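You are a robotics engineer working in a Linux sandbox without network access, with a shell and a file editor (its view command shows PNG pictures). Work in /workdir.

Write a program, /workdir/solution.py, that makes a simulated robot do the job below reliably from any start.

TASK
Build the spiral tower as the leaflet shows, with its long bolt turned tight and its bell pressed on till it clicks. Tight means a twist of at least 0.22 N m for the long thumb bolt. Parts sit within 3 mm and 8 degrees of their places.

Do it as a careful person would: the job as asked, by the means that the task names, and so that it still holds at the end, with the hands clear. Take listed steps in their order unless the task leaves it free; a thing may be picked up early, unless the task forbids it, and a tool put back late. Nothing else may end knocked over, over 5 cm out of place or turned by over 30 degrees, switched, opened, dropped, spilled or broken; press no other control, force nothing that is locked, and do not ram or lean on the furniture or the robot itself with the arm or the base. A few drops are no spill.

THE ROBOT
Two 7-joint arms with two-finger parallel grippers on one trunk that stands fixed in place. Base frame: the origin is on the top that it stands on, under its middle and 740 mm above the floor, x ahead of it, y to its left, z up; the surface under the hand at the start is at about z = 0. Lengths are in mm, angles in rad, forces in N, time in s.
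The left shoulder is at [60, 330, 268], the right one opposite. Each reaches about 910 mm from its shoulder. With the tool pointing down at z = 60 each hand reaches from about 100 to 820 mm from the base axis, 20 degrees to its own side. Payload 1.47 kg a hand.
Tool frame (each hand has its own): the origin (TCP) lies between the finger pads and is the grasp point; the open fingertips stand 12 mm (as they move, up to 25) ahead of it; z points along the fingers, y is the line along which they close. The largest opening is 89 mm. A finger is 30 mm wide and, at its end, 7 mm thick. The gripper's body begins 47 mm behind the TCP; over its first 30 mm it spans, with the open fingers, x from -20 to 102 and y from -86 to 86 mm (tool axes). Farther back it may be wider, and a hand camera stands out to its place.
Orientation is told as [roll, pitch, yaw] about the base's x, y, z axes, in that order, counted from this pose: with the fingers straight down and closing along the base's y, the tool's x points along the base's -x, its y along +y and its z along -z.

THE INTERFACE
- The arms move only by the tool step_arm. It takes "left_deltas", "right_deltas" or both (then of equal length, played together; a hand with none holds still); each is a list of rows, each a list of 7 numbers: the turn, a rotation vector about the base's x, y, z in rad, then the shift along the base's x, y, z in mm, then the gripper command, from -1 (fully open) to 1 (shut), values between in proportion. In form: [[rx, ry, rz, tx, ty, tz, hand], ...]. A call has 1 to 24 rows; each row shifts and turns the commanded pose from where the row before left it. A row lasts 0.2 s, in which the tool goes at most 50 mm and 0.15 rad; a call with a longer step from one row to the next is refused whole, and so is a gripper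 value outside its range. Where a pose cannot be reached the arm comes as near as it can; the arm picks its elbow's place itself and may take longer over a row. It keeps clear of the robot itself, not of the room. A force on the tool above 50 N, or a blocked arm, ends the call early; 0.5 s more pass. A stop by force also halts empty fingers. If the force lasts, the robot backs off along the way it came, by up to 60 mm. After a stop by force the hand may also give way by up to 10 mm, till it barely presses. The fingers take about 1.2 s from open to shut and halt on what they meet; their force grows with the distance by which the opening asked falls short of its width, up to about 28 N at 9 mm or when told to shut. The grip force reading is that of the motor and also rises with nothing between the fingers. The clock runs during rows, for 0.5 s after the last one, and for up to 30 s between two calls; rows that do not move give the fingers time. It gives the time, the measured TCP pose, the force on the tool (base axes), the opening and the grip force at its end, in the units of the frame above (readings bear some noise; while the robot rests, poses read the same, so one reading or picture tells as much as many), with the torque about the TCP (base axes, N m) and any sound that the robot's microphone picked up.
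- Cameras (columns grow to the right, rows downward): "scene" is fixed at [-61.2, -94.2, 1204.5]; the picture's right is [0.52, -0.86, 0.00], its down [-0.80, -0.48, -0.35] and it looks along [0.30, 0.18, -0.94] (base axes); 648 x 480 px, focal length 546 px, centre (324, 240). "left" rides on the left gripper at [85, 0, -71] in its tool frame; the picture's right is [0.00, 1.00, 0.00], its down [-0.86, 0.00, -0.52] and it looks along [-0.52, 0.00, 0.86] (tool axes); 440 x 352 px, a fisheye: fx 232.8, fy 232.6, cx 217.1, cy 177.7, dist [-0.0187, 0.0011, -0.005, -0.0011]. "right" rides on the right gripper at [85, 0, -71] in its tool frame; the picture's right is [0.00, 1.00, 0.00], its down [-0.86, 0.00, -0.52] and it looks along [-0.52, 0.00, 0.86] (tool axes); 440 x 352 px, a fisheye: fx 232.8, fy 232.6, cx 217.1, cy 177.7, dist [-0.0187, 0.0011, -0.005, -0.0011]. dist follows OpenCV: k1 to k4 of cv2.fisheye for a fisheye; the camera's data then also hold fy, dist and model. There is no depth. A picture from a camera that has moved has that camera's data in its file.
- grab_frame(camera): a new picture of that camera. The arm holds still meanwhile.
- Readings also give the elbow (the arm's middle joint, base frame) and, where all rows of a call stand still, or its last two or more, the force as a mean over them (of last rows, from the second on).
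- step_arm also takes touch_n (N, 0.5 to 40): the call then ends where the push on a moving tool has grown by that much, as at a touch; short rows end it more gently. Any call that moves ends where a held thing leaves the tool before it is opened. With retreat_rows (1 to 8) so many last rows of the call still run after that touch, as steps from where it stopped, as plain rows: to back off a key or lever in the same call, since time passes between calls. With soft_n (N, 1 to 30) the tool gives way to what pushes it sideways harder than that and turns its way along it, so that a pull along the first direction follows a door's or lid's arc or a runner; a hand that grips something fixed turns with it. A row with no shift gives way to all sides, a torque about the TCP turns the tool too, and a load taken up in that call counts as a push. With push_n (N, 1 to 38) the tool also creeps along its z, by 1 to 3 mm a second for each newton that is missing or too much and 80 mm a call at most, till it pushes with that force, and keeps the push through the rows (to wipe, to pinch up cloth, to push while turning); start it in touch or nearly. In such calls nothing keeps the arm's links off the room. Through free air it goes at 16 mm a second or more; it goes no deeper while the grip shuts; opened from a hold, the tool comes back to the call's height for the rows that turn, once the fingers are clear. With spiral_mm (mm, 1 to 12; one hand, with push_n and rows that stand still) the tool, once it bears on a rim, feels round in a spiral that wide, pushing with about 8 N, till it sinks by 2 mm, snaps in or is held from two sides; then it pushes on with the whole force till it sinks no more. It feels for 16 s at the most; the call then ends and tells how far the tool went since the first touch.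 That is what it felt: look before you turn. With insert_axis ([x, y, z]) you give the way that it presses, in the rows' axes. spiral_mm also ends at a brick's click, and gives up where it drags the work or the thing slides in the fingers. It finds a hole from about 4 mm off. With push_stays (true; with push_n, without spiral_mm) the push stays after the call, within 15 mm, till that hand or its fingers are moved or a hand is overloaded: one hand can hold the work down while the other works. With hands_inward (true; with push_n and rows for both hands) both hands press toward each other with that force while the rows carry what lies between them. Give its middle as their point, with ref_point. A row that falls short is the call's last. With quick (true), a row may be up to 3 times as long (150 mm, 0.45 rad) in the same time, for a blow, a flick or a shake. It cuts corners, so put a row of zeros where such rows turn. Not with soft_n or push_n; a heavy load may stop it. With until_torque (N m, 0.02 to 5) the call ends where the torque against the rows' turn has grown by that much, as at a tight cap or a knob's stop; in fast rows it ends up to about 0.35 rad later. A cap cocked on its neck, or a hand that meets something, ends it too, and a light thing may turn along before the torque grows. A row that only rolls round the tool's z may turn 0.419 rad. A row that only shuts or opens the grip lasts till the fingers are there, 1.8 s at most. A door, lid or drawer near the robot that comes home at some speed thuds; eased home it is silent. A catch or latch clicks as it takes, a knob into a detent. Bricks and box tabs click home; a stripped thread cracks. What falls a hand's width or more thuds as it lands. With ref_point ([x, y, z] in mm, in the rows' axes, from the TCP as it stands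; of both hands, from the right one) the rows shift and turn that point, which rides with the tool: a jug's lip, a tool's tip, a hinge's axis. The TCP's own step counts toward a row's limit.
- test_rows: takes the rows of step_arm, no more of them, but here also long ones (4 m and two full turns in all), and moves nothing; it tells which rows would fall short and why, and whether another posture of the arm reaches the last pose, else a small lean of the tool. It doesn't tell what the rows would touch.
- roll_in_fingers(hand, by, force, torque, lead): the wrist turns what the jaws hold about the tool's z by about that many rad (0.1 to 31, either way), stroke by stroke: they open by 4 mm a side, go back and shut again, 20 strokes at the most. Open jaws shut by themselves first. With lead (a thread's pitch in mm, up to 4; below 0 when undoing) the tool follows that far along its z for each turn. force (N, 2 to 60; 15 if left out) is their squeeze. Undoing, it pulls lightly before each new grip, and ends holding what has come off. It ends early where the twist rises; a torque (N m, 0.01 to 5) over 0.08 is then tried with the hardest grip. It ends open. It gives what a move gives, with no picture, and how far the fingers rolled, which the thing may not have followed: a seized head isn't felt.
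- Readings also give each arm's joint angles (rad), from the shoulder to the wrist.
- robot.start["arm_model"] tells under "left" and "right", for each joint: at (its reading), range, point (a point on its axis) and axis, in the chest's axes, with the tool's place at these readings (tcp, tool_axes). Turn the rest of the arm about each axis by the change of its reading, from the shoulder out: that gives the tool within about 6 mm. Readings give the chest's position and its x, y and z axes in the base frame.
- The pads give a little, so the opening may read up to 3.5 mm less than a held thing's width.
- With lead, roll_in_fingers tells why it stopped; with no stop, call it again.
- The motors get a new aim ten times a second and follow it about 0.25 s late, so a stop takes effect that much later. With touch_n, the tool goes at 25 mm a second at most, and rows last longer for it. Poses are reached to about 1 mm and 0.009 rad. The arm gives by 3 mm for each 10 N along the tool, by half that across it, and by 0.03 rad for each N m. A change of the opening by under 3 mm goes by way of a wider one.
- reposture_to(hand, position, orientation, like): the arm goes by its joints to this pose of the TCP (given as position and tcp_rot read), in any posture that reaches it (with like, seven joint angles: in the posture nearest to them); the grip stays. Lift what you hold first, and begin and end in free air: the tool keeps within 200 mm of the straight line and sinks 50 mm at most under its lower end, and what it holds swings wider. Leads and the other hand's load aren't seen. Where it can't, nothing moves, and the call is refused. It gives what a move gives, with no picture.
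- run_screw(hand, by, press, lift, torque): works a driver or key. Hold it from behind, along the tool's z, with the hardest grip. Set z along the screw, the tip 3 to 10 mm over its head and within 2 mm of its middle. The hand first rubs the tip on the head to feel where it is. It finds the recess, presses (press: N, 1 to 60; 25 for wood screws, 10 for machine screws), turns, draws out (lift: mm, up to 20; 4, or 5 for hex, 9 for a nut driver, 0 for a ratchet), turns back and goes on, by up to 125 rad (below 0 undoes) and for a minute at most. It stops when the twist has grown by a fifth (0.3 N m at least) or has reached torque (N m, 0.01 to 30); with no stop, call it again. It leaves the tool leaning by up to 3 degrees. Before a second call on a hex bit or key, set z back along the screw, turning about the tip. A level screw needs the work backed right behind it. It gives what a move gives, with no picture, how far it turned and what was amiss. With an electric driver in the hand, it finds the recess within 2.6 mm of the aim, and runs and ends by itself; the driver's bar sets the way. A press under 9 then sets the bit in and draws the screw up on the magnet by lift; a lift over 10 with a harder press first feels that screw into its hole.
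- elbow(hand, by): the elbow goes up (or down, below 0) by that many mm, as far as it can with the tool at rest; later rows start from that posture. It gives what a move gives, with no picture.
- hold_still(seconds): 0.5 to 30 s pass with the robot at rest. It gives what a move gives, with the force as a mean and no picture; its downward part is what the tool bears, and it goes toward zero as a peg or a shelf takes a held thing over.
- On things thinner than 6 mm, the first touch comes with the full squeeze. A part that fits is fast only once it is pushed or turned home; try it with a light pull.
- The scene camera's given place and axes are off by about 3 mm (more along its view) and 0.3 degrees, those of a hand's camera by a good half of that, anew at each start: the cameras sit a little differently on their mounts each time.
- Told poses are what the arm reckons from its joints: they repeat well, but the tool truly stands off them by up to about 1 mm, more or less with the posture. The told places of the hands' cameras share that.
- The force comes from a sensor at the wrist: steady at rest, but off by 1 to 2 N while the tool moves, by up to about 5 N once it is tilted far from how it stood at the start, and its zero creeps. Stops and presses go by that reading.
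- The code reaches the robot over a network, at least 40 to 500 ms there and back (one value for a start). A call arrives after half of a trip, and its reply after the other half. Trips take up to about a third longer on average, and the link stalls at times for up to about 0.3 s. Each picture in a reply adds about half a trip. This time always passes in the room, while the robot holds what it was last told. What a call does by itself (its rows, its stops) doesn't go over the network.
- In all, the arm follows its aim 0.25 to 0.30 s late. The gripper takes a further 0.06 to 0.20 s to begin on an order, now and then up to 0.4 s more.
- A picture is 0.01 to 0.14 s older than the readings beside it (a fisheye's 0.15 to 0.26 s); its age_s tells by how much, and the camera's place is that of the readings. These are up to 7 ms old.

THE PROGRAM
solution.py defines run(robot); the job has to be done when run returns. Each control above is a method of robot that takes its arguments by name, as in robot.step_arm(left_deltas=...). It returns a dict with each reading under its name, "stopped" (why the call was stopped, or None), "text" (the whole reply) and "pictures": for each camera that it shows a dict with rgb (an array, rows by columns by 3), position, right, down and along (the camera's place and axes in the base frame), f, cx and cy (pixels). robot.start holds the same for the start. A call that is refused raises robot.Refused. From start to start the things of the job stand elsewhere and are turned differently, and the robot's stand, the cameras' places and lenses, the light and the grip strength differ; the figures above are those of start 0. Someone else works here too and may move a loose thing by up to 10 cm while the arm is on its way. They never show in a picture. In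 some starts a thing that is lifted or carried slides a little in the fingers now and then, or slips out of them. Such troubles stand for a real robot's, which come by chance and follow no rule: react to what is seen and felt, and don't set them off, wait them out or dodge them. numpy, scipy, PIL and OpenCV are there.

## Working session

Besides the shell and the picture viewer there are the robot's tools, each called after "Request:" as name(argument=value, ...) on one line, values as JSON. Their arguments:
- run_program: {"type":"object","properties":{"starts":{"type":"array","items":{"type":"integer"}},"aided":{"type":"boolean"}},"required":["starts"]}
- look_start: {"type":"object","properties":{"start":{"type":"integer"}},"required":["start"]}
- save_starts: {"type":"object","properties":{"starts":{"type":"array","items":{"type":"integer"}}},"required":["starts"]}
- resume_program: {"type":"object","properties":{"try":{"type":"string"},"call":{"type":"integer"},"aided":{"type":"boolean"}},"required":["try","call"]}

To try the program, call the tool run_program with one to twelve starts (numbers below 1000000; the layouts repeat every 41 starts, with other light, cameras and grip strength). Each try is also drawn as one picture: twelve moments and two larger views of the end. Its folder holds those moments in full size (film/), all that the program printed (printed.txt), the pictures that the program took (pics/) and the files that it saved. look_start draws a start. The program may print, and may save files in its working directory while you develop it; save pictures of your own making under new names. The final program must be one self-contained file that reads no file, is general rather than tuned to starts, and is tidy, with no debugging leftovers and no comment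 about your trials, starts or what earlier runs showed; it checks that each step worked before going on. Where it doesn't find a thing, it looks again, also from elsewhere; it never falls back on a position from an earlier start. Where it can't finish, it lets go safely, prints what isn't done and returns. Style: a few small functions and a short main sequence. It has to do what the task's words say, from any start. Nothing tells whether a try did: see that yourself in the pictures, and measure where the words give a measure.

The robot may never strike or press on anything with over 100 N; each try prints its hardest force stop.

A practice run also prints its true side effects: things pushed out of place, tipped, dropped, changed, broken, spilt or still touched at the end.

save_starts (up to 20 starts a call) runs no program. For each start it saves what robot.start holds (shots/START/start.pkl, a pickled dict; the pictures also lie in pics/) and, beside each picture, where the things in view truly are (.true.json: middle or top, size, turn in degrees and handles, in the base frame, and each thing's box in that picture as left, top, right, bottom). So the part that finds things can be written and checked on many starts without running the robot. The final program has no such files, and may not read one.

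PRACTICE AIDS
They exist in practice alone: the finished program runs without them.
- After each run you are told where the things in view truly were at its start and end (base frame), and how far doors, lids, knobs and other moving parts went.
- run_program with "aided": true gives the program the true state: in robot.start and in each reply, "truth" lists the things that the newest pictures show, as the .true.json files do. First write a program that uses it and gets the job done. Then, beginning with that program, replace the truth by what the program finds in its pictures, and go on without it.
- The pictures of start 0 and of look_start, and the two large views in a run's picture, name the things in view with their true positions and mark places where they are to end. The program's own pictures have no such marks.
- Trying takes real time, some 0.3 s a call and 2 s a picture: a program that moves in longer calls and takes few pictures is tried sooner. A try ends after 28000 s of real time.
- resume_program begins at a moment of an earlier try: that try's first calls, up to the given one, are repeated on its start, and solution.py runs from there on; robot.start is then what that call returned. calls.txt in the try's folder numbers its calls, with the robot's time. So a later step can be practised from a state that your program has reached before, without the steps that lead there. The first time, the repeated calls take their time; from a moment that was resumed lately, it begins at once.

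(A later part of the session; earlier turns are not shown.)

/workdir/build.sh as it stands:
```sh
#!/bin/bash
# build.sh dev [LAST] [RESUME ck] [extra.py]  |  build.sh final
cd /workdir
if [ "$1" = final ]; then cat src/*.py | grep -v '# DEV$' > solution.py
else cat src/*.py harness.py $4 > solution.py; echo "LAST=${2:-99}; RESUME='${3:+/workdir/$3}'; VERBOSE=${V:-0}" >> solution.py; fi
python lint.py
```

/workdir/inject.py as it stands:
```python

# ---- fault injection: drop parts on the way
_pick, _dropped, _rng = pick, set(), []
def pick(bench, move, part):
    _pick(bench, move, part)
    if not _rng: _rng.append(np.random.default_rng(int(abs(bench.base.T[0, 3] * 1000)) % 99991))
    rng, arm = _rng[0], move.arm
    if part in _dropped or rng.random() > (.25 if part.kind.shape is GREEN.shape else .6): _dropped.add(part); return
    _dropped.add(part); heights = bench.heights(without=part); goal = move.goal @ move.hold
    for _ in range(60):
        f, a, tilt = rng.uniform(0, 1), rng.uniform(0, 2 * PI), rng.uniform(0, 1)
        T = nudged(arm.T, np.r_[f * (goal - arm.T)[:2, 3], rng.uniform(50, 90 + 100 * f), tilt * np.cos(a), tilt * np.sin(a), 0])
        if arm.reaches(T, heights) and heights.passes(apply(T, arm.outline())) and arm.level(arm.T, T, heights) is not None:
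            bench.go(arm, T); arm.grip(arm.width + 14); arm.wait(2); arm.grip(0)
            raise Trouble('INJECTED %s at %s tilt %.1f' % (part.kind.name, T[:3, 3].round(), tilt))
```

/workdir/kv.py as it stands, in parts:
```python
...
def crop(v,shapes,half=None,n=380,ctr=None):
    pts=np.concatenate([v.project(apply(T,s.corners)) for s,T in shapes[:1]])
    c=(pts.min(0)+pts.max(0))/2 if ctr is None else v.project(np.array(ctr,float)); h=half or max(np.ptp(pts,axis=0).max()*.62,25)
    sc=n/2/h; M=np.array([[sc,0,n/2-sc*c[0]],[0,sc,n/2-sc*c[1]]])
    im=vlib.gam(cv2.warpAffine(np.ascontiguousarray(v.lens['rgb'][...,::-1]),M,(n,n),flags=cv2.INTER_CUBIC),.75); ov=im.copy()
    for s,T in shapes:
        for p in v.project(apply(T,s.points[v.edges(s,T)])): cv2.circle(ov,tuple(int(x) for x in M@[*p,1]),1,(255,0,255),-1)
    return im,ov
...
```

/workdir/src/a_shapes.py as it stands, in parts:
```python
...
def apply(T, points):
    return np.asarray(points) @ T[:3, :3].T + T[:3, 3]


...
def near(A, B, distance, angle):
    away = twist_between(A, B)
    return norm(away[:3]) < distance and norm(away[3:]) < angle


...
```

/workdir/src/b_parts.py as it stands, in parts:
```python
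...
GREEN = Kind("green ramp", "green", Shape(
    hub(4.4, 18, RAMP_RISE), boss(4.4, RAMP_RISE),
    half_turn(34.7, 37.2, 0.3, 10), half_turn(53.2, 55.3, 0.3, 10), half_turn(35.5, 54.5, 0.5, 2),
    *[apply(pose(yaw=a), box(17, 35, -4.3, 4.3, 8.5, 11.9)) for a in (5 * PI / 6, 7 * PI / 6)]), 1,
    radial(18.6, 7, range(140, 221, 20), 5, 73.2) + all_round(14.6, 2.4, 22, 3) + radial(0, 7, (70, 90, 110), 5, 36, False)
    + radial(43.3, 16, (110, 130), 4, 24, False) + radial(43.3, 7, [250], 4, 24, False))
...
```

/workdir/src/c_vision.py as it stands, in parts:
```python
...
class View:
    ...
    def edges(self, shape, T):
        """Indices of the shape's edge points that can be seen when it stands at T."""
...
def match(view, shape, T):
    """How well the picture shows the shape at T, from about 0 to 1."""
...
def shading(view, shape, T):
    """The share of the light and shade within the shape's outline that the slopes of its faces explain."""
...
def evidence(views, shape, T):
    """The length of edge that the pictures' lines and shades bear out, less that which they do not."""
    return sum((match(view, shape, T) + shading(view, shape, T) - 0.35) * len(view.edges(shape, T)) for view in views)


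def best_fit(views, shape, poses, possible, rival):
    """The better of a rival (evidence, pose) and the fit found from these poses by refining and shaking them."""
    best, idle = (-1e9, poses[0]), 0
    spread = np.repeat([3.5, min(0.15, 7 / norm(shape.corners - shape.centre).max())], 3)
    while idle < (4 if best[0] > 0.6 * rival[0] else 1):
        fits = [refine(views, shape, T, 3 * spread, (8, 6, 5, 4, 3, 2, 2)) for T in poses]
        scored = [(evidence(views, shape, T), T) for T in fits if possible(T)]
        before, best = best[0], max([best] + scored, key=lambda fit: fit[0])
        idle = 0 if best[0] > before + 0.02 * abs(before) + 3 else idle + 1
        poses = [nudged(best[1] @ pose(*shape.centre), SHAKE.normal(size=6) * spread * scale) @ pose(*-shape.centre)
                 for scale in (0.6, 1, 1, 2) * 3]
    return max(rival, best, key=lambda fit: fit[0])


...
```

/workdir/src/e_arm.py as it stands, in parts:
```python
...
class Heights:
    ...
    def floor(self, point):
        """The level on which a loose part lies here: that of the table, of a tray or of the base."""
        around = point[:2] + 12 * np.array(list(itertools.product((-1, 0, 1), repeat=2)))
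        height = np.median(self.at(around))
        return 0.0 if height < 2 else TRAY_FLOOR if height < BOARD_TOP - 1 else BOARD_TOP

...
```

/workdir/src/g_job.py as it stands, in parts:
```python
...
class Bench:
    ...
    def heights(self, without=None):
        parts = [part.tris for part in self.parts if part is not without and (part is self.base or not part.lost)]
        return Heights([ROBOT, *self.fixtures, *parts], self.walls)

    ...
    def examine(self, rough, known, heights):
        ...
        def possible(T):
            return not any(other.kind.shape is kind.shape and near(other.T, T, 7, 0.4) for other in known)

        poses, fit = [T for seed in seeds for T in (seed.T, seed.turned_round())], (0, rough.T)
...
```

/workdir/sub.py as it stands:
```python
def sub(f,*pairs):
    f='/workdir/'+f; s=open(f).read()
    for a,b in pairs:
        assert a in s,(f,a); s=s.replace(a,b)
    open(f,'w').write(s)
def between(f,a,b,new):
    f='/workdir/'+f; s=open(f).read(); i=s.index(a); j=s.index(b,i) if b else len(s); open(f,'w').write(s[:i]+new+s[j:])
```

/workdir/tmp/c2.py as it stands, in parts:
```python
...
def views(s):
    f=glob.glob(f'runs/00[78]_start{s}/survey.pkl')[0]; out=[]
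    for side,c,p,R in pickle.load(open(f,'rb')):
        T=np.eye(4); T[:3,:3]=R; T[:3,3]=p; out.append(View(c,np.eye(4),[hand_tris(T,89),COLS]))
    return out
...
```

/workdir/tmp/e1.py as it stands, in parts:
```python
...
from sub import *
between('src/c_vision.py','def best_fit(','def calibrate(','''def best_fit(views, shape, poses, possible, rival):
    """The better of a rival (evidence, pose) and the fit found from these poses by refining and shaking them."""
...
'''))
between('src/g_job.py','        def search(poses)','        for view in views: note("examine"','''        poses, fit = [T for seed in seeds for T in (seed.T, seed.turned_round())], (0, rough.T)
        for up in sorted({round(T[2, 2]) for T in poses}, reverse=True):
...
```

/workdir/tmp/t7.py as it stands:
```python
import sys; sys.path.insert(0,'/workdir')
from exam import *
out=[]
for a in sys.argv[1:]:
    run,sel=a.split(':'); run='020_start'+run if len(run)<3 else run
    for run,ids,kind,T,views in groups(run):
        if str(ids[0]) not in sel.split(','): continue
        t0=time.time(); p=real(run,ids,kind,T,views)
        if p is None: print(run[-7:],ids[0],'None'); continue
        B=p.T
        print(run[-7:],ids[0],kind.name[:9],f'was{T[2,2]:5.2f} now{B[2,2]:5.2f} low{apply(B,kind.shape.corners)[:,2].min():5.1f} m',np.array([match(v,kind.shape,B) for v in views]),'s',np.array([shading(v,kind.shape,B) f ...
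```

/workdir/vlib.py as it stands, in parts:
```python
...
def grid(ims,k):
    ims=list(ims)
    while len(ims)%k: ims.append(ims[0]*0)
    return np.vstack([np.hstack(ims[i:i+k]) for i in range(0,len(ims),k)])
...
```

```bash
cd /workdir; python - <<'E'
from sub import *
sub('src/c_vision.py',('''    """The length of edge that the pictures' lines and shades bear out, less that which they do not."""
    return sum((match(view, shape, T) + shading(view, shape, T) - 0.35) * len(view.edges(shape, T)) for view in views)
''','''    """How strongly the pictures' lines and shades bear out a pose; more so if much of the shape is in sight."""
    return sum((match(view, shape, T) + shading(view, shape, T) - 0.35) * len(view.edges(shape, T)) ** 0.4
               for view in views)
'''),("best[0] > before + 0.02 * abs(before) + 3","best[0] > before + 0.02 * abs(before) + 0.1"))
sub('src/g_job.py',("""            return not any(other.kind.shape is kind.shape and near(other.T, T, 7, 0.4) for other in known)
""","""            points = apply(T, kind.shape.corners)
            return (points[:, 2].min() > -3 and np.mean(points[:, 2] < heights.floor(points.mean(0)) - 2) < 0.25
                    and not any(other.kind.shape is kind.shape and near(other.T, T, 7, 0.4) for other in known))
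"""))
sub('tmp/t7.py',("flush=True)","flush=True)\n        ims+=[x for v in views[:2] for x in crop(v,[(kind.shape,B)],n=250)]\ncv2.imwrite('/workdir/tmp/k%s.png'%sys.argv[1][0],vlib.grid(ims,4))"),("out=[]","ims=[]"))
E
export OMP_NUM_THREADS=1; (timeout 570 python tmp/t7.py 2:182,195,153 4:76 > tmp/a.txt 2>&1 &); timeout 570 python tmp/t7.py 9:91 11:44,2 10:67 > tmp/b.txt 2>&1; sleep 45; cat tmp/a.txt tmp/b.txt
```

```text
_start2 153 funnel was-1.00 now-1.00 low  1.6 m [0.78 0.86 0.74] s [0.51 0.67 0.77] 23s
_start2 182 funnel was 0.51 now 0.55 low  1.1 m [0.67 0.57 0.6 ] s [0.25 0.43 0.58] 51s
_start2 195 bell was 1.00 now 1.00 low  2.0 m [0.43 0.62 0.6 ] s [0.58 0.6  0.6 ] 64s
_start4 76 green ram was-0.98 now 0.90 low -2.5 m [0.66 0.7  0.68] s [0.08 0.18 0.23] 94s
_start9 91 brass col was 1.00 now-1.00 low  3.5 m [0.64 0.63 0.77] s [0.53 0.81 0.89] 25s
start11 2 foot drum was 1.00 now 1.00 low  3.7 m [0.69 0.61 0.7 ] s [0.59 0.59 0.86] 25s
start11 44 green ram was-0.95 now 0.96 low -1.0 m [0.68 0.64 0.7 ] s [0.33 0.1  0.56] 108s
start10 67 green ram was-0.99 now-0.98 low  2.9 m [0.71 0.73 0.67] s [0.47 0.39 0.7 ] 57s
```

View /workdir/tmp/k2.png

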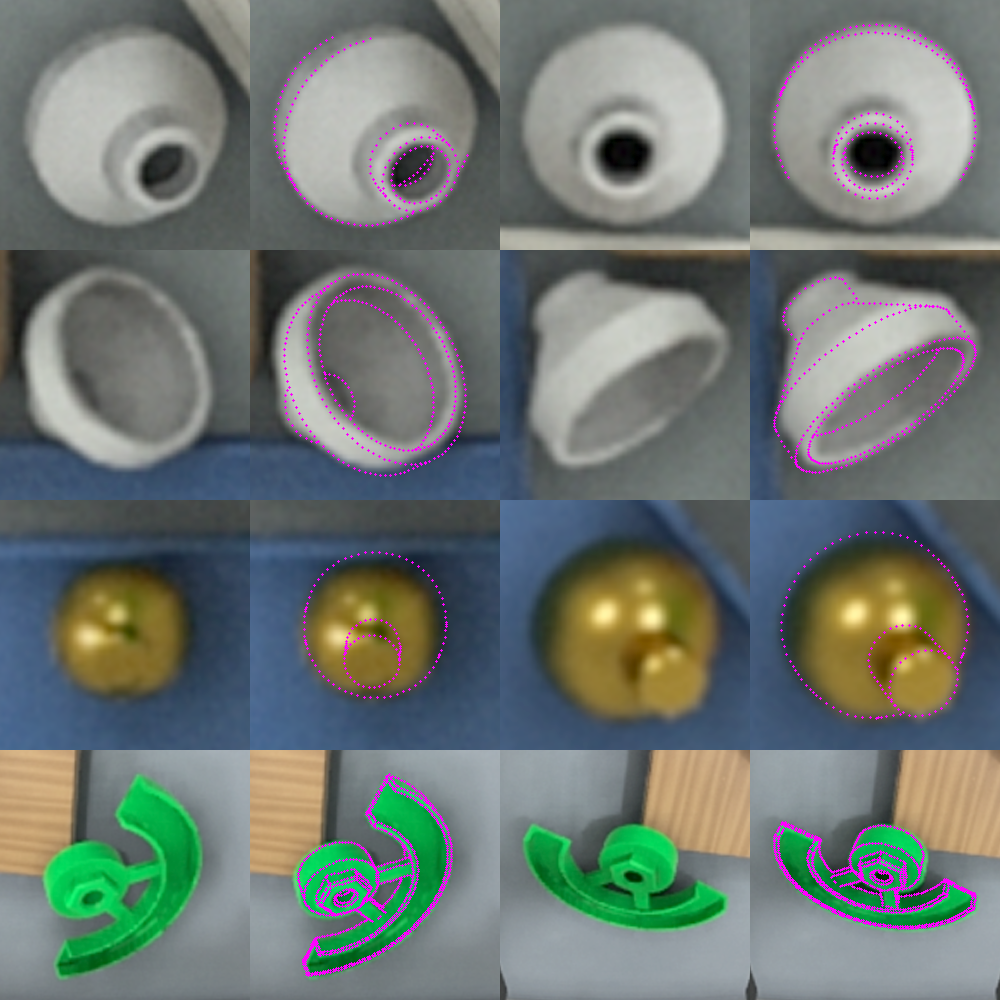

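```bash
cd /workdir; python - <<'E'
from sub import *
sub('inject.py',("(.25 if part.kind.shape is GREEN.shape else .6)","(.15 if part.kind.shape is GREEN.shape else .4)"),("f, a, tilt = rng.uniform(0, 1),","f, a, tilt = rng.uniform(0, 1) ** 2,"))
sub('harness.py',("+ 600;","+ 750;"))
E
export OMP_NUM_THREADS=1; ./build.sh dev 99 "" inject.py; (timeout 400 python sim.py 12 13 14 15 > tmp/a.txt 2>&1 &); timeout 400 python sim.py 16 17 18 19 | cut -c1-300; cut -c1-300 tmp/a.txt
```

```text
16 34s ~ramp36/0 ~bolt33/0 ~funnel48/15
17 27s ~ramp24/0 ~bolt33/0
[('NoWay', 'right', array([207.58, -99.54, 197.42]), array([ 630.8 , -490.55,   99.06]), array([ 0.41,  0.1 , -0.91]), array([ 1.  , -0.68,  0.  ,  2.72,  0.  ,  1.1 ,  0.53]), array([-0.3 ,  0.39,  0.  ,  2.05,  0.61,  0.39,  2.07]), False)]
18 41s ~drum40/25 ~chute21/15 ~collar26/35 BARRED11 ~bolt33/0
19 27s ~post14/25
12 35s ~cup68/25 ~chute21/15 ~funnel48/15
[('NoWay', 'right', array([405.83, 109.6 , 212.84]), array([  51.46, -163.4 ,   98.6 ]), array([ 0.64,  0.06, -0.77]), array([ 0.9 ,  0.31,  0.  ,  1.69, -0.  ,  1.14,  2.  ]), array([ 2.34, -0.58,  0.  ,  3.02, -0.56,  1.24,  2.59]), False)]
13 42s ~cup7/15 ~ramp24/15 ~bolt33/30 BARRED12
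14 32s ~ramp73/0 ~ramp36/15 ~bolt33/30
```

Request:
run_program(starts=[12,13,14,15,16,17,18,19])

```text
start 12: the program ran to its end; ended at 1506 s after 685 calls; force stops 0; side effects: none; picture: runs/023_start12/film.png
truly, at the start (base frame, mm): spiral tower base middle [357.0, -172.0, 14.0], turned 3.0 degrees; foot drum middle [180.0, -183.0, 15.0], turned 125.0 degrees; catch cup middle [176.0, -404.0, 8.0], turned 31.0 degrees; run-out chute middle [160.0, -521.0, 17.0], turned -169.0 degrees; spiral ramp middle [179.0, 9.0, 14.0], turned -142.0 degrees; spiral ramp middle [338.0, 183.0, 15.0], turned -2.0 degrees; spiral ramp middle [298.0, -417.0, 15.0], turned -5.0 degrees; spiral ramp middle [440.0, 43.0, 15.0], turned 0.0 degrees; spiral ramp middle [500.0, 258.0, 14.0], turned 26.0 degrees; spiral ramp middle [227.0, 186.0, 15.0], turned 169.0 degrees; spiral ramp middle [343.0, 40.0, 15.0], turned -1.0 degrees; funnel bracket middle [321.0, -710.0, 11.0], turned -125.0 degrees; brass collar middle [473.0, -713.0, 4.0], turned 66.0 degrees; ball funnel middle [623.0, -529.0, 16.0], turned -48.0 degrees; bell post middle [451.0, -334.0, 22.0], turned 28.0 degrees; long thumb bolt middle [238.0, -545.0, 15.0], turned 133.0 degrees
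truly, at the end (base frame, mm): spiral tower base middle [357.0, -172.0, 14.0], turned 3.0 degrees; foot drum middle [316.0, -162.0, 37.0], turned 123.0 degrees; catch cup middle [419.0, -201.0, 30.0], turned 48.0 degrees; run-out chute middle [354.0, -204.0, 39.0], turned 4.0 degrees; spiral ramp middle [184.0, -169.0, 7.0], turned 178.0 degrees; spiral ramp middle [204.0, -189.0, 23.0], turned -177.0 degrees; spiral ramp middle [273.0, -162.0, 56.0], turned 4.0 degrees; spiral ramp middle [462.0, 66.0, 14.0], turned -167.0 degrees; spiral ramp middle [500.0, 260.0, 14.0], turned 24.0 degrees; spiral ramp middle [226.0, 189.0, 15.0], turned 170.0 degrees; spiral ramp middle [280.0, -162.0, 46.0], turned 4.0 degrees; funnel bracket middle [321.0, -710.0, 11.0], turned -125.0 degrees; brass collar middle [473.0, -713.0, 4.0], turned 66.0 degrees; ball funnel middle [623.0, -529.0, 16.0], turned -48.0 degrees; bell post middle [451.0, -334.0, 22.0], turned 28.0 degrees; long thumb bolt middle [238.0, -545.0, 15.0], turned 133.0 degrees
FAILED step 7 RuntimeError('step took too long')

start 13: the program ran to its end; ended at 1605 s after 750 calls; force stops 0; side effects: none; picture: runs/023_start13/film.png
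truly, at the start (base frame, mm): spiral tower base middle [364.0, 114.0, 14.0], turned -168.0 degrees; foot drum middle [419.0, -241.0, 19.0], turned 16.0 degrees; catch cup middle [208.0, -433.0, 8.0], turned 161.0 degrees; run-out chute middle [176.0, -66.0, 17.0], turned -107.0 degrees; spiral ramp middle [224.0, 326.0, 16.0], turned 39.0 degrees; spiral ramp middle [323.0, 488.0, 15.0], turned 5.0 degrees; spiral ramp middle [365.0, -137.0, 15.0], turned 3.0 degrees; spiral ramp middle [440.0, 362.0, 15.0], turned 7.0 degrees; spiral ramp middle [419.0, 501.0, 15.0], turned 10.0 degrees; spiral ramp middle [150.0, 507.0, 14.0], turned -139.0 degrees; spiral ramp middle [345.0, 348.0, 15.0], turned 6.0 degrees; funnel bracket middle [278.0, -257.0, 15.0], turned -154.0 degrees; brass collar middle [493.0, -254.0, 8.0], turned -47.0 degrees; ball funnel middle [484.0, -92.0, 20.0], turned 164.0 degrees; bell post middle [522.0, -213.0, 22.0], turned 121.0 degrees; long thumb bolt middle [136.0, -156.0, 9.0], turned -85.0 degrees
truly, at the end (base frame, mm): spiral tower base middle [363.0, 113.0, 14.0], turned -168.0 degrees; catch cup middle [298.0, 132.0, 30.0], turned -139.0 degrees; run-out chute middle [361.0, 145.0, 39.0], turned -168.0 degrees; spiral ramp middle [423.0, 112.0, 105.0], turned -168.0 degrees; spiral ramp middle [388.0, 105.0, 93.0], turned 12.0 degrees; spiral ramp middle [423.0, 112.0, 81.0], turned -168.0 degrees; spiral ramp middle [388.0, 104.0, 69.0], turned 12.0 degrees; spiral ramp middle [423.0, 112.0, 129.0], turned -168.0 degrees; spiral ramp middle [388.0, 105.0, 117.0], turned 12.0 degrees; spiral ramp middle [423.0, 112.0, 57.0], turned -168.0 degrees; funnel bracket middle [420.0, 91.0, 141.0], turned -169.0 degrees; brass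 collar middle [405.0, 108.0, 156.0], turned -34.0 degrees; ball funnel middle [435.0, 74.0, 160.0], turned -168.0 degrees; bell post middle [298.0, 132.0, 36.0], turned -94.0 degrees; long thumb bolt middle [405.0, 108.0, 99.0], turned 86.0 degrees; brass bell middle [298.0, 132.0, 56.0], turned 134.0 degrees

start 14: the program ran to its end; ended at 869 s after 323 calls; force stops 0; side effects: none; picture: runs/023_start14/film.png
truly, at the start (base frame, mm): spiral tower base middle [276.0, 156.0, 14.0], turned -83.0 degrees; foot drum middle [241.0, -57.0, 19.0], turned 23.0 degrees; catch cup middle [118.0, 33.0, 8.0], turned 43.0 degrees; run-out chute middle [558.0, -269.0, 17.0], turned -46.0 degrees; spiral ramp middle [204.0, 369.0, 15.0], turned 3.0 degrees; spiral ramp middle [338.0, 570.0, 16.0], turned -42.0 degrees; spiral ramp middle [267.0, -387.0, 11.0], turned 75.0 degrees; spiral ramp middle [398.0, 372.0, 15.0], turned -1.0 degrees; spiral ramp middle [549.0, 516.0, 11.0], turned -152.0 degrees; spiral ramp middle [180.0, 551.0, 16.0], turned 9.0 degrees; spiral ramp middle [301.0, 371.0, 15.0], turned -2.0 degrees; funnel bracket middle [221.0, -150.0, 15.0], turned 8.0 degrees; brass collar middle [431.0, -255.0, 8.0], turned -93.0 degrees; ball funnel middle [421.0, 167.0, 16.0], turned -65.0 degrees; bell post middle [192.0, -272.0, 26.0], turned -58.0 degrees; long thumb bolt middle [579.0, -186.0, 9.0], turned 99.0 degrees
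truly, at the end (base frame, mm): spiral tower base middle [276.0, 156.0, 14.0], turned -83.0 degrees; foot drum middle [380.0, 25.0, 20.0], turned 17.0 degrees; catch cup middle [118.0, 33.0, 8.0], turned 43.0 degrees; run-out chute middle [558.0, -269.0, 17.0], turned -46.0 degrees; spiral ramp middle [204.0, 369.0, 15.0], turned 3.0 degrees; spiral ramp middle [338.0, 570.0, 16.0], turned -42.0 degrees; spiral ramp middle [267.0, -387.0, 11.0], turned 75.0 degrees; spiral ramp middle [398.0, 372.0, 15.0], turned -1.0 degrees; spiral ramp middle [549.0, 516.0, 11.0], turned -152.0 degrees; spiral ramp middle [180.0, 551.0, 16.0], turned 9.0 degrees; spiral ramp middle [301.0, 371.0, 15.0], turned -2.0 degrees; funnel bracket middle [216.0, -153.0, 15.0], turned 20.0 degrees; brass collar middle [431.0, -255.0, 8.0], turned -93.0 degrees; ball funnel middle [421.0, 167.0, 16.0], turned -65.0 degrees; long thumb bolt middle [579.0, -186.0, 9.0], turned 99.0 degrees; brass bell middle [335.0, -123.0, 18.0], turned 55.0 degrees
FAILED step 0 RuntimeError('step took too long')

start 15: the program ran to its end; ended at 1452 s after 759 calls; force stops 0; side effects: none; picture: runs/023_start15/film.png
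truly, at the start (base frame, mm): spiral tower base middle [376.0, -215.0, 14.0], turned 6.0 degrees; foot drum middle [174.0, -565.0, 15.0], turned -126.0 degrees; catch cup middle [383.0, -566.0, 12.0], turned 14.0 degrees; run-out chute middle [170.0, -467.0, 17.0], turned 83.0 degrees; spiral ramp middle [167.0, -82.0, 11.0], turned 111.0 degrees; spiral ramp middle [318.0, 213.0, 15.0], turned 4.0 degrees; spiral ramp middle [566.0, -526.0, 11.0], turned 75.0 degrees; spiral ramp middle [435.0, 85.0, 15.0], turned 6.0 degrees; spiral ramp middle [473.0, 265.0, 14.0], turned 58.0 degrees; spiral ramp middle [222.0, 175.0, 15.0], turned -4.0 degrees; spiral ramp middle [338.0, 72.0, 15.0], turned 5.0 degrees; funnel bracket middle [610.0, -676.0, 11.0], turned -49.0 degrees; brass collar middle [100.0, -615.0, 4.0], turned -129.0 degrees; ball funnel middle [305.0, -382.0, 20.0], turned 125.0 degrees; bell post middle [253.0, -694.0, 22.0], turned 20.0 degrees; long thumb bolt middle [248.0, -476.0, 16.0], turned 26.0 degrees
truly, at the end (base frame, mm): spiral tower base middle [377.0, -215.0, 14.0], turned 5.0 degrees; catch cup middle [439.0, -241.0, 30.0], turned 64.0 degrees; run-out chute middle [375.0, -247.0, 39.0], turned 5.0 degrees; spiral ramp middle [318.0, -207.0, 57.0], turned 5.0 degrees; spiral ramp middle [353.0, -204.0, 117.0], turned -175.0 degrees; spiral ramp middle [318.0, -207.0, 105.0], turned 5.0 degrees; spiral ramp middle [353.0, -204.0, 69.0], turned -175.0 degrees; spiral ramp middle [318.0, -207.0, 129.0], turned 5.0 degrees; spiral ramp middle [353.0, -204.0, 93.0], turned -175.0 degrees; spiral ramp middle [318.0, -207.0, 81.0], turned 5.0 degrees; funnel bracket middle [323.0, -188.0, 141.0], turned 5.0 degrees; ball funnel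 middle [310.0, -169.0, 160.0], turned -155.0 degrees; long thumb bolt middle [336.0, -206.0, 99.0], turned 5.0 degrees; brass bell middle [439.0, -241.0, 56.0], turned -120.0 degrees

start 16: the program ran to its end; ended at 1225 s after 717 calls; force stops 0; side effects: none; picture: runs/023_start16/film.png
truly, at the start (base frame, mm): spiral tower base middle [286.0, -48.0, 14.0], turned 5.0 degrees; foot drum middle [184.0, 75.0, 15.0], turned -3.0 degrees; catch cup middle [472.0, -506.0, 8.0], turned 120.0 degrees; run-out chute middle [185.0, -287.0, 17.0], turned 115.0 degrees; spiral ramp middle [184.0, 213.0, 12.0], turned -97.0 degrees; spiral ramp middle [366.0, 372.0, 15.0], turned -4.0 degrees; spiral ramp middle [302.0, -199.0, 16.0], turned -85.0 degrees; spiral ramp middle [466.0, 29.0, 11.0], turned 172.0 degrees; spiral ramp middle [463.0, 371.0, 15.0], turned 1.0 degrees; spiral ramp middle [269.0, 371.0, 15.0], turned 0.0 degrees; spiral ramp middle [434.0, 218.0, 15.0], turned -157.0 degrees; funnel bracket middle [449.0, -358.0, 15.0], turned -17.0 degrees; brass collar middle [267.0, -473.0, 4.0], turned -76.0 degrees; ball funnel middle [613.0, -306.0, 16.0], turned -126.0 degrees; bell post middle [435.0, -192.0, 26.0], turned 160.0 degrees; long thumb bolt middle [279.0, -532.0, 9.0], turned 80.0 degrees
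truly, at the end (base frame, mm): spiral tower base middle [286.0, -48.0, 14.0], turned 5.0 degrees; foot drum middle [245.0, -38.0, 37.0], turned 5.0 degrees; catch cup middle [349.0, -75.0, 30.0], turned -175.0 degrees; run-out chute middle [284.0, -80.0, 39.0], turned 4.0 degrees; spiral ramp middle [227.0, -40.0, 81.0], turned 5.0 degrees; spiral ramp middle [263.0, -37.0, 117.0], turned -176.0 degrees; spiral ramp middle [227.0, -40.0, 57.0], turned 5.0 degrees; spiral ramp middle [263.0, -37.0, 69.0], turned -175.0 degrees; spiral ramp middle [228.0, -40.0, 129.0], turned 4.0 degrees; spiral ramp middle [263.0, -37.0, 93.0], turned -175.0 degrees; spiral ramp middle [228.0, -40.0, 105.0], turned 4.0 degrees; funnel bracket middle [233.0, -20.0, 141.0], turned 4.0 degrees; ball funnel middle [220.0, -2.0, 160.0], turned -24.0 degrees; bell post middle [348.0, -75.0, 36.0], turned 149.0 degrees; long thumb bolt middle [245.0, -38.0, 99.0], turned -110.0 degrees; brass bell middle [348.0, -75.0, 56.0], turned -17.0 degrees

start 17: the program ran to its end; ended at 2043 s after 832 calls; force stops 0; side effects: none; picture: runs/023_start17/film.png
truly, at the start (base frame, mm): spiral tower base middle [320.0, -55.0, 14.0], turned -90.0 degrees; foot drum middle [178.0, -13.0, 15.0], turned -37.0 degrees; catch cup middle [268.0, -540.0, 8.0], turned -41.0 degrees; run-out chute middle [487.0, -530.0, 17.0], turned 16.0 degrees; spiral ramp middle [269.0, 178.0, 15.0], turned 2.0 degrees; spiral ramp middle [366.0, 322.0, 15.0], turned -4.0 degrees; spiral ramp middle [345.0, -400.0, 15.0], turned -119.0 degrees; spiral ramp middle [463.0, 180.0, 15.0], turned -2.0 degrees; spiral ramp middle [636.0, 299.0, 11.0], turned 25.0 degrees; spiral ramp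 middle [176.0, 310.0, 11.0], turned 16.0 degrees; spiral ramp middle [366.0, 180.0, 15.0], turned -3.0 degrees; funnel bracket middle [150.0, -264.0, 11.0], turned 82.0 degrees; brass collar middle [430.0, -592.0, 4.0], turned 78.0 degrees; ball funnel middle [465.0, 27.0, 16.0], turned 104.0 degrees; bell post middle [433.0, -131.0, 22.0], turned -174.0 degrees; long thumb bolt middle [543.0, -302.0, 13.0], turned -42.0 degrees
truly, at the end (base frame, mm): spiral tower base middle [320.0, -55.0, 14.0], turned -90.0 degrees; catch cup middle [289.0, -115.0, 30.0], turned 157.0 degrees; run-out chute middle [288.0, -50.0, 39.0], turned -90.0 degrees; spiral ramp middle [333.0, 3.0, 57.0], turned -90.0 degrees; spiral ramp middle [333.0, -33.0, 93.0], turned 91.0 degrees; spiral ramp middle [332.0, 3.0, 105.0], turned -89.0 degrees; spiral ramp middle [333.0, -33.0, 69.0], turned 90.0 degrees; spiral ramp middle [332.0, 3.0, 129.0], turned -89.0 degrees; spiral ramp middle [333.0, -32.0, 117.0], turned 91.0 degrees; spiral ramp middle [333.0, 3.0, 81.0], turned -90.0 degrees; funnel bracket middle [351.0, -3.0, 141.0], turned -89.0 degrees; brass collar middle [333.0, -15.0, 156.0], turned 172.0 degrees; ball funnel middle [465.0, 27.0, 16.0], turned 104.0 degrees; bell post middle [424.0, -82.0, 7.0], turned 2.0 degrees; long thumb bolt middle [333.0, -15.0, 99.0], turned -45.0 degrees; brass bell middle [643.0, -336.0, 14.0], turned -87.0 degrees
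FAILED step 14 RuntimeError('step took too long')

start 18: the program ran to its end; ended at 1071 s after 592 calls; force stops 0; side effects: spiral deck is still touched; picture: runs/023_start18/film.png
truly, at the start (base frame, mm): spiral tower base middle [201.0, -58.0, 14.0], turned 117.0 degrees; foot drum middle [165.0, -308.0, 15.0], turned 119.0 degrees; catch cup middle [432.0, -127.0, 8.0], turned -35.0 degrees; run-out chute middle [144.0, -545.0, 17.0], turned 6.0 degrees; spiral ramp middle [169.0, 157.0, 14.0], turned -142.0 degrees; spiral ramp middle [344.0, 330.0, 15.0], turned -8.0 degrees; spiral ramp middle [364.0, -262.0, 15.0], turned -96.0 degrees; spiral ramp middle [423.0, 8.0, 11.0], turned 8.0 degrees; spiral ramp middle [440.0, 322.0, 15.0], turned -3.0 degrees; spiral ramp middle [247.0, 334.0, 15.0], turned -4.0 degrees; spiral ramp middle [380.0, 176.0, 15.0], turned -101.0 degrees; funnel bracket middle [334.0, -585.0, 11.0], turned 95.0 degrees; brass collar middle [629.0, -491.0, 4.0], turned 164.0 degrees; ball funnel middle [365.0, -365.0, 20.0], turned 137.0 degrees; bell post middle [524.0, -347.0, 22.0], turned 88.0 degrees; long thumb bolt middle [277.0, -473.0, 12.0], turned 102.0 degrees
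truly, at the end (base frame, mm): spiral tower base middle [200.0, -57.0, 14.0], turned 117.0 degrees; catch cup middle [201.0, 11.0, 30.0], turned 4.0 degrees; run-out chute middle [231.0, -47.0, 39.0], turned 117.0 degrees; spiral ramp middle [214.0, -115.0, 57.0], turned 117.0 degrees; spiral ramp middle [198.0, -84.0, 117.0], turned -63.0 degrees; spiral ramp middle [214.0, -115.0, 81.0], turned 117.0 degrees; spiral ramp middle [198.0, -83.0, 69.0], turned -63.0 degrees; spiral ramp middle [214.0, -116.0, 129.0], turned 117.0 degrees; spiral ramp middle [198.0, -84.0, 93.0], turned -63.0 degrees; spiral ramp middle [214.0, -115.0, 105.0], turned 117.0 degrees; funnel bracket middle [389.0, -650.0, 11.0], turned 84.0 degrees; brass collar middle [629.0, -491.0, 4.0], turned 164.0 degrees; ball funnel middle [365.0, -365.0, 20.0], turned 137.0 degrees; bell post middle [524.0, -347.0, 22.0], turned 88.0 degrees; long thumb bolt middle [277.0, -473.0, 12.0], turned 102.0 degrees; tower fittings tray middle [365.0, -360.0, 20.0], turned -90.0 degrees
FAILED step 10 NoWay('there is no clear way')

start 19: the program ran to its end; ended at 638 s after 208 calls; force stops 0; side effects: none; picture: runs/023_start19/film.png
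truly, at the start (base frame, mm): spiral tower base middle [325.0, -100.0, 14.0], turned -92.0 degrees; foot drum middle [477.0, -181.0, 15.0], turned -93.0 degrees; catch cup middle [258.0, -466.0, 12.0], turned 43.0 degrees; run-out chute middle [469.0, -52.0, 17.0], turned 61.0 degrees; spiral ramp middle [269.0, 128.0, 15.0], turned 2.0 degrees; spiral ramp middle [556.0, 282.0, 11.0], turned 128.0 degrees; spiral ramp middle [365.0, -337.0, 15.0], turned 3.0 degrees; spiral ramp middle [406.0, 270.0, 15.0], turned -112.0 degrees; spiral ramp middle [162.0, 146.0, 11.0], turned 17.0 degrees; spiral ramp middle [261.0, 368.0, 12.0], turned -166.0 degrees; spiral ramp middle [366.0, 130.0, 15.0], turned -3.0 degrees; funnel bracket middle [191.0, -216.0, 11.0], turned 15.0 degrees; brass collar middle [362.0, -506.0, 8.0], turned -8.0 degrees; ball funnel middle [458.0, -613.0, 16.0], turned -112.0 degrees; bell post middle [210.0, -383.0, 22.0], turned -18.0 degrees; long thumb bolt middle [493.0, -493.0, 15.0], turned -140.0 degrees
truly, at the end (base frame, mm): spiral tower base middle [325.0, -100.0, 14.0], turned -92.0 degrees; foot drum middle [501.0, -190.0, 20.0], turned -19.0 degrees; catch cup middle [258.0, -466.0, 12.0], turned 43.0 degrees; run-out chute middle [469.0, -52.0, 17.0], turned 61.0 degrees; spiral ramp middle [269.0, 128.0, 15.0], turned 2.0 degrees; spiral ramp middle [556.0, 282.0, 11.0], turned 128.0 degrees; spiral ramp middle [365.0, -337.0, 15.0], turned 3.0 degrees; spiral ramp middle [406.0, 270.0, 15.0], turned -112.0 degrees; spiral ramp middle [162.0, 146.0, 11.0], turned 17.0 degrees; spiral ramp middle [261.0, 368.0, 12.0], turned -166.0 degrees; spiral ramp middle [366.0, 130.0, 15.0], turned -3.0 degrees; funnel bracket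 middle [191.0, -216.0, 11.0], turned 15.0 degrees; brass collar middle [362.0, -506.0, 8.0], turned -8.0 degrees; ball funnel middle [458.0, -613.0, 16.0], turned -112.0 degrees; bell post middle [210.0, -383.0, 22.0], turned -18.0 degrees; long thumb bolt middle [493.0, -493.0, 15.0], turned -140.0 degrees
FAILED step 0 Trouble('no grip suits the foot drum')
```

```bash
cd /workdir; N=30 ./tr 023 | cut -c1-110
```

```text
-- 023_start12
  s0 78 162s spiral [-0.16  1.06 -0.09  0.    0.    0.01]
  s5 245 407s stopped (right hand): the held thing left the tool; the commanded pose i
  s5 268 496s there is no clear way
  s5 270 501s REFUSED reposture_to it found no way there; nothing moved
  s5 282 525s > reposture_to ['heard: thud']
  s7 400 745s stopped (right hand): the held thing left the tool; the commanded pose i
  s7 435 839s the green ramp has slid in the fingers
  s7 477 906s the green ramp does not sit on its seat
  s7 626 1297s the fingers missed the green ramp
  s7 642 1331s no grip suits the green ramp
-- 023_start13
  s0 73 167s spiral [-0.89 -1.82 -0.06  0.02 -0.   -0.02]
  s2 150 297s spiral [-0.43  0.12  0.81  0.02 -0.02 -0.01]
  s4 198 374s INJECTED white ramp at [406. 177. 142.] tilt 0.1
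  s5 259 512s INJECTED green ramp at [377. -88.  87.] tilt 0.5
  s11 474 908s > step_arm ['heard: thud']
  s11 476 911s INJECTED brass collar at [ 478. -191.  136.] tilt 0.1
  s12 537 1034s INJECTED thumb bolt at [  56. -164.   93.] tilt 0.0
  s12 540 1042s stopped in row 7 (right hand): the arm was blocked (upper arm on somethi
  s12 568 1122s REFUSED reposture_to it found no way there; nothing moved
  s12 593 1172s the thumb bolt has slid in the fingers
-- 023_start14
  s0 69 145s INJECTED foot drum at [243. -53. 111.] tilt 0.7
  s0 252 651s the foot drum is not to be found
-- 023_start15
  s4 184 291s the fingers missed the white ramp
  s5 262 485s INJECTED green ramp at [350.  93.  76.] tilt 0.1
  s11 506 930s the brass collar has slid in the fingers
  s12 605 1071s the thumb bolt does not go in
  s15 719 1393s spiral [ 0.03 -0.8  -0.49 -0.   -0.01 -0.  ]
-- 023_start16
  s2 104 171s REFUSED reposture_to it found no way there; nothing moved
  s11 400 556s the brass collar has slid in the fingers
  s12 456 631s INJECTED thumb bolt at [ 357. -537.  124.] tilt 0.8
  s15 579 996s INJECTED funnel at [318. -78. 198.] tilt 0.6
  s16 667 1140s INJECTED bell at [ 342. -274.  126.] tilt 0.6
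-- 023_start17
  s1 97 177s INJECTED catch cup at [ 268. -535.  103.] tilt 0.2
  s2 163 304s spiral [-0.52  0.    1.47 -0.03 -0.   -0.  ]
  s7 290 481s INJECTED green ramp at [ 335. -378.  141.] tilt 0.5
  s9 380 644s INJECTED green ramp at [432. 101. 112.] tilt 0.3
  s10 482 905s spiral [-0.04  1.14 -1.08 -0.01 -0.01  0.01]
  s12 535 977s INJECTED thumb bolt at [ 413. -251.  155.] tilt 0.6
  s14 673 1493s no grip suits the bell post
-- 023_start18
  s0 97 185s spiral [-1.46  0.8  -0.59 -0.01 -0.02 -0.02]
  s8 329 529s spiral [-1.24 -1.69 -0.47 -0.01 -0.01  0.01]
  s10 383 605s INJECTED funnel bracket at [ 333. -509.  126.] tilt 0.2
  s10 409 659s there is no clear way
  s10 453 770s no grip suits the funnel bracket
  s10 477 823s there is no clear way
  s10 499 872s no grip suits the funnel bracket
  s10 529 948s there is no clear way
-- 023_start19
  s0 64 128s INJECTED foot drum at [ 411. -124.  158.] tilt 0.3
  s0 80 156s no grip suits the foot drum
```

```bash
cd /workdir; ./seg 023_start12 236 310 | cut -c1-170; echo ...; ./seg 023_start12 385 500 | cut -c1-170
```

```text
240 400 down None [0.1 -0.5 -0.3 -0. -0. 0.] [0. -0.1 1.1]
241 401 gripped 22.0
243 402 locate green ramp [0.6 0.5 0.6 0.5] [314. -419.0 4.0] [-0.5 0.0 0.0 -0. 0. 0.0] #32
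245 407 > reposture_to ['stopped (right hand): the held thing left the tool; the commanded pose is now the measured one']
245 407 TROUBLE stopped (right hand): the held thing left the tool; the commanded pose is now the measured one
257 426 examine green ramp 1 0.5 798 [303.8 -149.7 60.5] [-0.0 -0. -1.] #33
257 426 plan right 8.1 False 36 [4.7 -1.7 -20.6] [-0.6 0.2 0.7] [337.6 35.0 64.8] 0.45
261 461 locate green ramp [0.2 0.1 0.6 0.6] [318.0 -161.8 71.3] [0.1 0.2 -0. 0. -0. 0.0] #36
261 461 plan right 6.5 False 36 [4.8 -1.7 -17.5] [-0.6 0.2 0.7] [337.3 35.6 64.8] 0.45
265 493 down None [0.1 0.1 1.1 0. 0. 0.] [0.6 0.5 0.3]
266 495 gripped 38.0
268 496 locate green ramp [0.1 0.0 0.3 0.5] [318.9 -162.4 71.6] [0.8 -0.5 0.2 0.0 0.0 0.0] #37
268 496 NoWay right [323.2 -163.7 89.5] [354.5 39.3 113.7] [-0.9 -0.2 -0.2] [0.2 0.2 -0.0 2.2 0.4 1.3 0.3] None True
268 496 TROUBLE there is no clear way
270 501 REFUSED reposture_to it found no way there; nothing moved
274 508 in hand 38.0 0.2 [0.2 -0.0 0.1 -0. -0. -0.0] #38
274 508 slid 0.2 [0.9 0.1 -1.0 -0.0 -0. -0.] #39
276 514 lay None [0.1 -0.0 -1.1 -0. 0. -0.]
278 516 > step_arm ['right hand out of reach, approached as far as the arm can: row 2 (row 2: the arm is stretched; short by 11.0 mm and 0.0 rad)']
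279 518 > step_arm ['right hand out of reach, approached as far as the arm can: row 1 (row 1: the arm is stretched; short by 14.0 mm and 0.0 rad)']
282 525 > reposture_to ['heard: thud']
286 532 green []
289 539 green []
...
387 721 after [0.3 0.1 0.1] 0.3 [0.0 1.2 1.9 -0.0 -0.0 0.0] #53
387 721 after [0.1 0.0 0.1] 0.1 [-0.6 -0.2 -0.7 -0.0 0. 0.0] #54
387 721 after [0.3 0.1 0.1] 0.3 [0.0 -0.4 0.2 0.0 0.0 0.0] #55
387 721 === step 7 green ramp
387 721 plan right 2.8 True 73.2 [-18.6 -0. 21.7] [-0. -0. -1.] [316.1 -161.6 93.8] 1.0
391 730 locate green ramp [0.6 0.6 0.6 0.6] [165.4 -2.8 0.0] [2.9 0.2 0.0 -0. -0. -0.0] #56
391 730 plan right 2.3 True 73.2 [-18.6 0. 21.7] [0. -0. -1.] [316.1 -161.6 93.8] 1.0
395 738 down None [-0.0 -0.2 0.2 0. 0. 0.0] [0. 0. 0.2]
396 740 gripped 73.3
398 741 locate green ramp [0.5 0.5 0.4 0.5] [164.5 -1.2 2.0] [-0.9 1.6 2.0 0.0 -0.0 -0.0] #57
400 745 > reposture_to ['stopped (right hand): the held thing left the tool; the commanded pose is now the measured one']
400 745 TROUBLE stopped (right hand): the held thing left the tool; the commanded pose is now the measured one
406 756 green [('green r', 185, 6, 6, 56), ('green r', 186, 5, 11, 53), ('green r', 214, -4, 35, 10)]
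418 784 examine green ramp 16 0.6 873 [186.6 5.3 14.6] [-0.0 -0.0 1.] #58
418 784 plan right 3.1 True 73.2 [-17.4 -6.3 19.5] [0. -0. -1.] [316.1 -161.6 93.8] 1.0
422 819 locate green ramp [0.5 0.5 0.6 0.6] [171.7 -4.7 2.4] [-0.2 0.2 0.0 0. -0. 0.0] #61
422 819 plan right 2.5 True 73.2 [-17.4 -6.3 19.5] [0. 0. -1.] [316.1 -161.6 93.8] 1.0
428 828 down None [0.2 -0.2 -0.4 0. -0. 0.] [-0.1 -0.5 0.1]
429 830 gripped 73.6
431 831 locate green ramp [0.4 0.3 0.6 0.5] [171.9 -3.5 2.4] [0.1 1.2 0.0 0. 0. -0.] #62
435 839 in hand 73.3 0.3 [0.1 0.1 -0.2 0.0 0. -0.0] #63
435 839 slid 0.6 [4.2 -0.5 -1.0 0.0 0.0 0.0] #64
435 839 TROUBLE the green ramp has slid in the fingers
440 846 in hand 73.3 0.6 [0. 0.0 -0.0 0. 0. -0.0] #65
442 851 lay stopped in row 7 (right hand): the force on the to [0.4 0.6 1.7 -0. 0. 0.]
444 854 plan left 2.6 True 73.2 [-17.4 -6.3 19.5] [0. 0. -1.] [316.1 -161.6 93.8] 1.0
449 862 locate green ramp [0.7 0.6 0.6 0.6] [390.4 38.1 4.0] [1.6 0.7 0.0 0. 0. -0.0] #66
449 862 plan left 2.0 True 73.2 [-17.4 -6.3 19.5] [0. 0. -1.] [316.1 -161.6 93.8] 1.0
453 871 down None [0.2 -0.2 1.0 -0. 0. -0.] [-0.4 0.4 0.1]
454 873 gripped 73.6
456 874 locate green ramp [0.6 0.5 0.6 0.5] [389.8 37.3 4.0] [-0.5 -0.7 0.0 -0. 0. 0.] #67
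460 879 in hand 73.6 0.6 [0.4 -0. 0.1 0.0 0. -0.] #68
460 879 aim 0.2 627 [-0.2 -0.0 0.4] #69
462 883 insert None [-0.3 -0.2 -7.2 0. 0. 0.] [-0.9 0.1 -0.2]
466 887 after [0.2 0.2 0.1] 0.2 [-0.0 -0.2 0.7 0.0 -0.0 0.] #70
477 906 after [0.2 0.2 0.1] 0.2 [0.3 -0.6 0.3 -0. -0.0 -0.0] #71
477 906 after [0.2 0.1 0.1] 0.2 [1.1 0.0 -1.8 -0. 0.0 0.0] #72
477 906 after [0.2 0.1 0.1] 0.2 [0.3 0.3 -0.2 0.0 -0. -0.0] #73
477 906 TROUBLE the green ramp does not sit on its seat
486 924 examine green ramp 1 0.6 831 [297.2 -163.8 92.4] [-0.0 0. 1.] #74
486 924 plan left 4.1 True 22 [0.0 -0. 37.8] [-0. 0. -1.] [316.3 -161.4 93.8] 1.0
491 964 locate green ramp [0.2 0.2 0.6 0.6] [316.6 -162.3 82.5] [0.2 -0.0 0. 0. 0. -0.0] #77
491 964 plan left 3.5 True 22 [0.0 -0.0 37.9] [0. 0. -1.] [316.3 -161.4 93.8] 1.0
498 975 down None [0.0 0.1 0.9 -0. -0. -0.] [-0.2 0.2 0.1]
499 976 gripped 22.0
```

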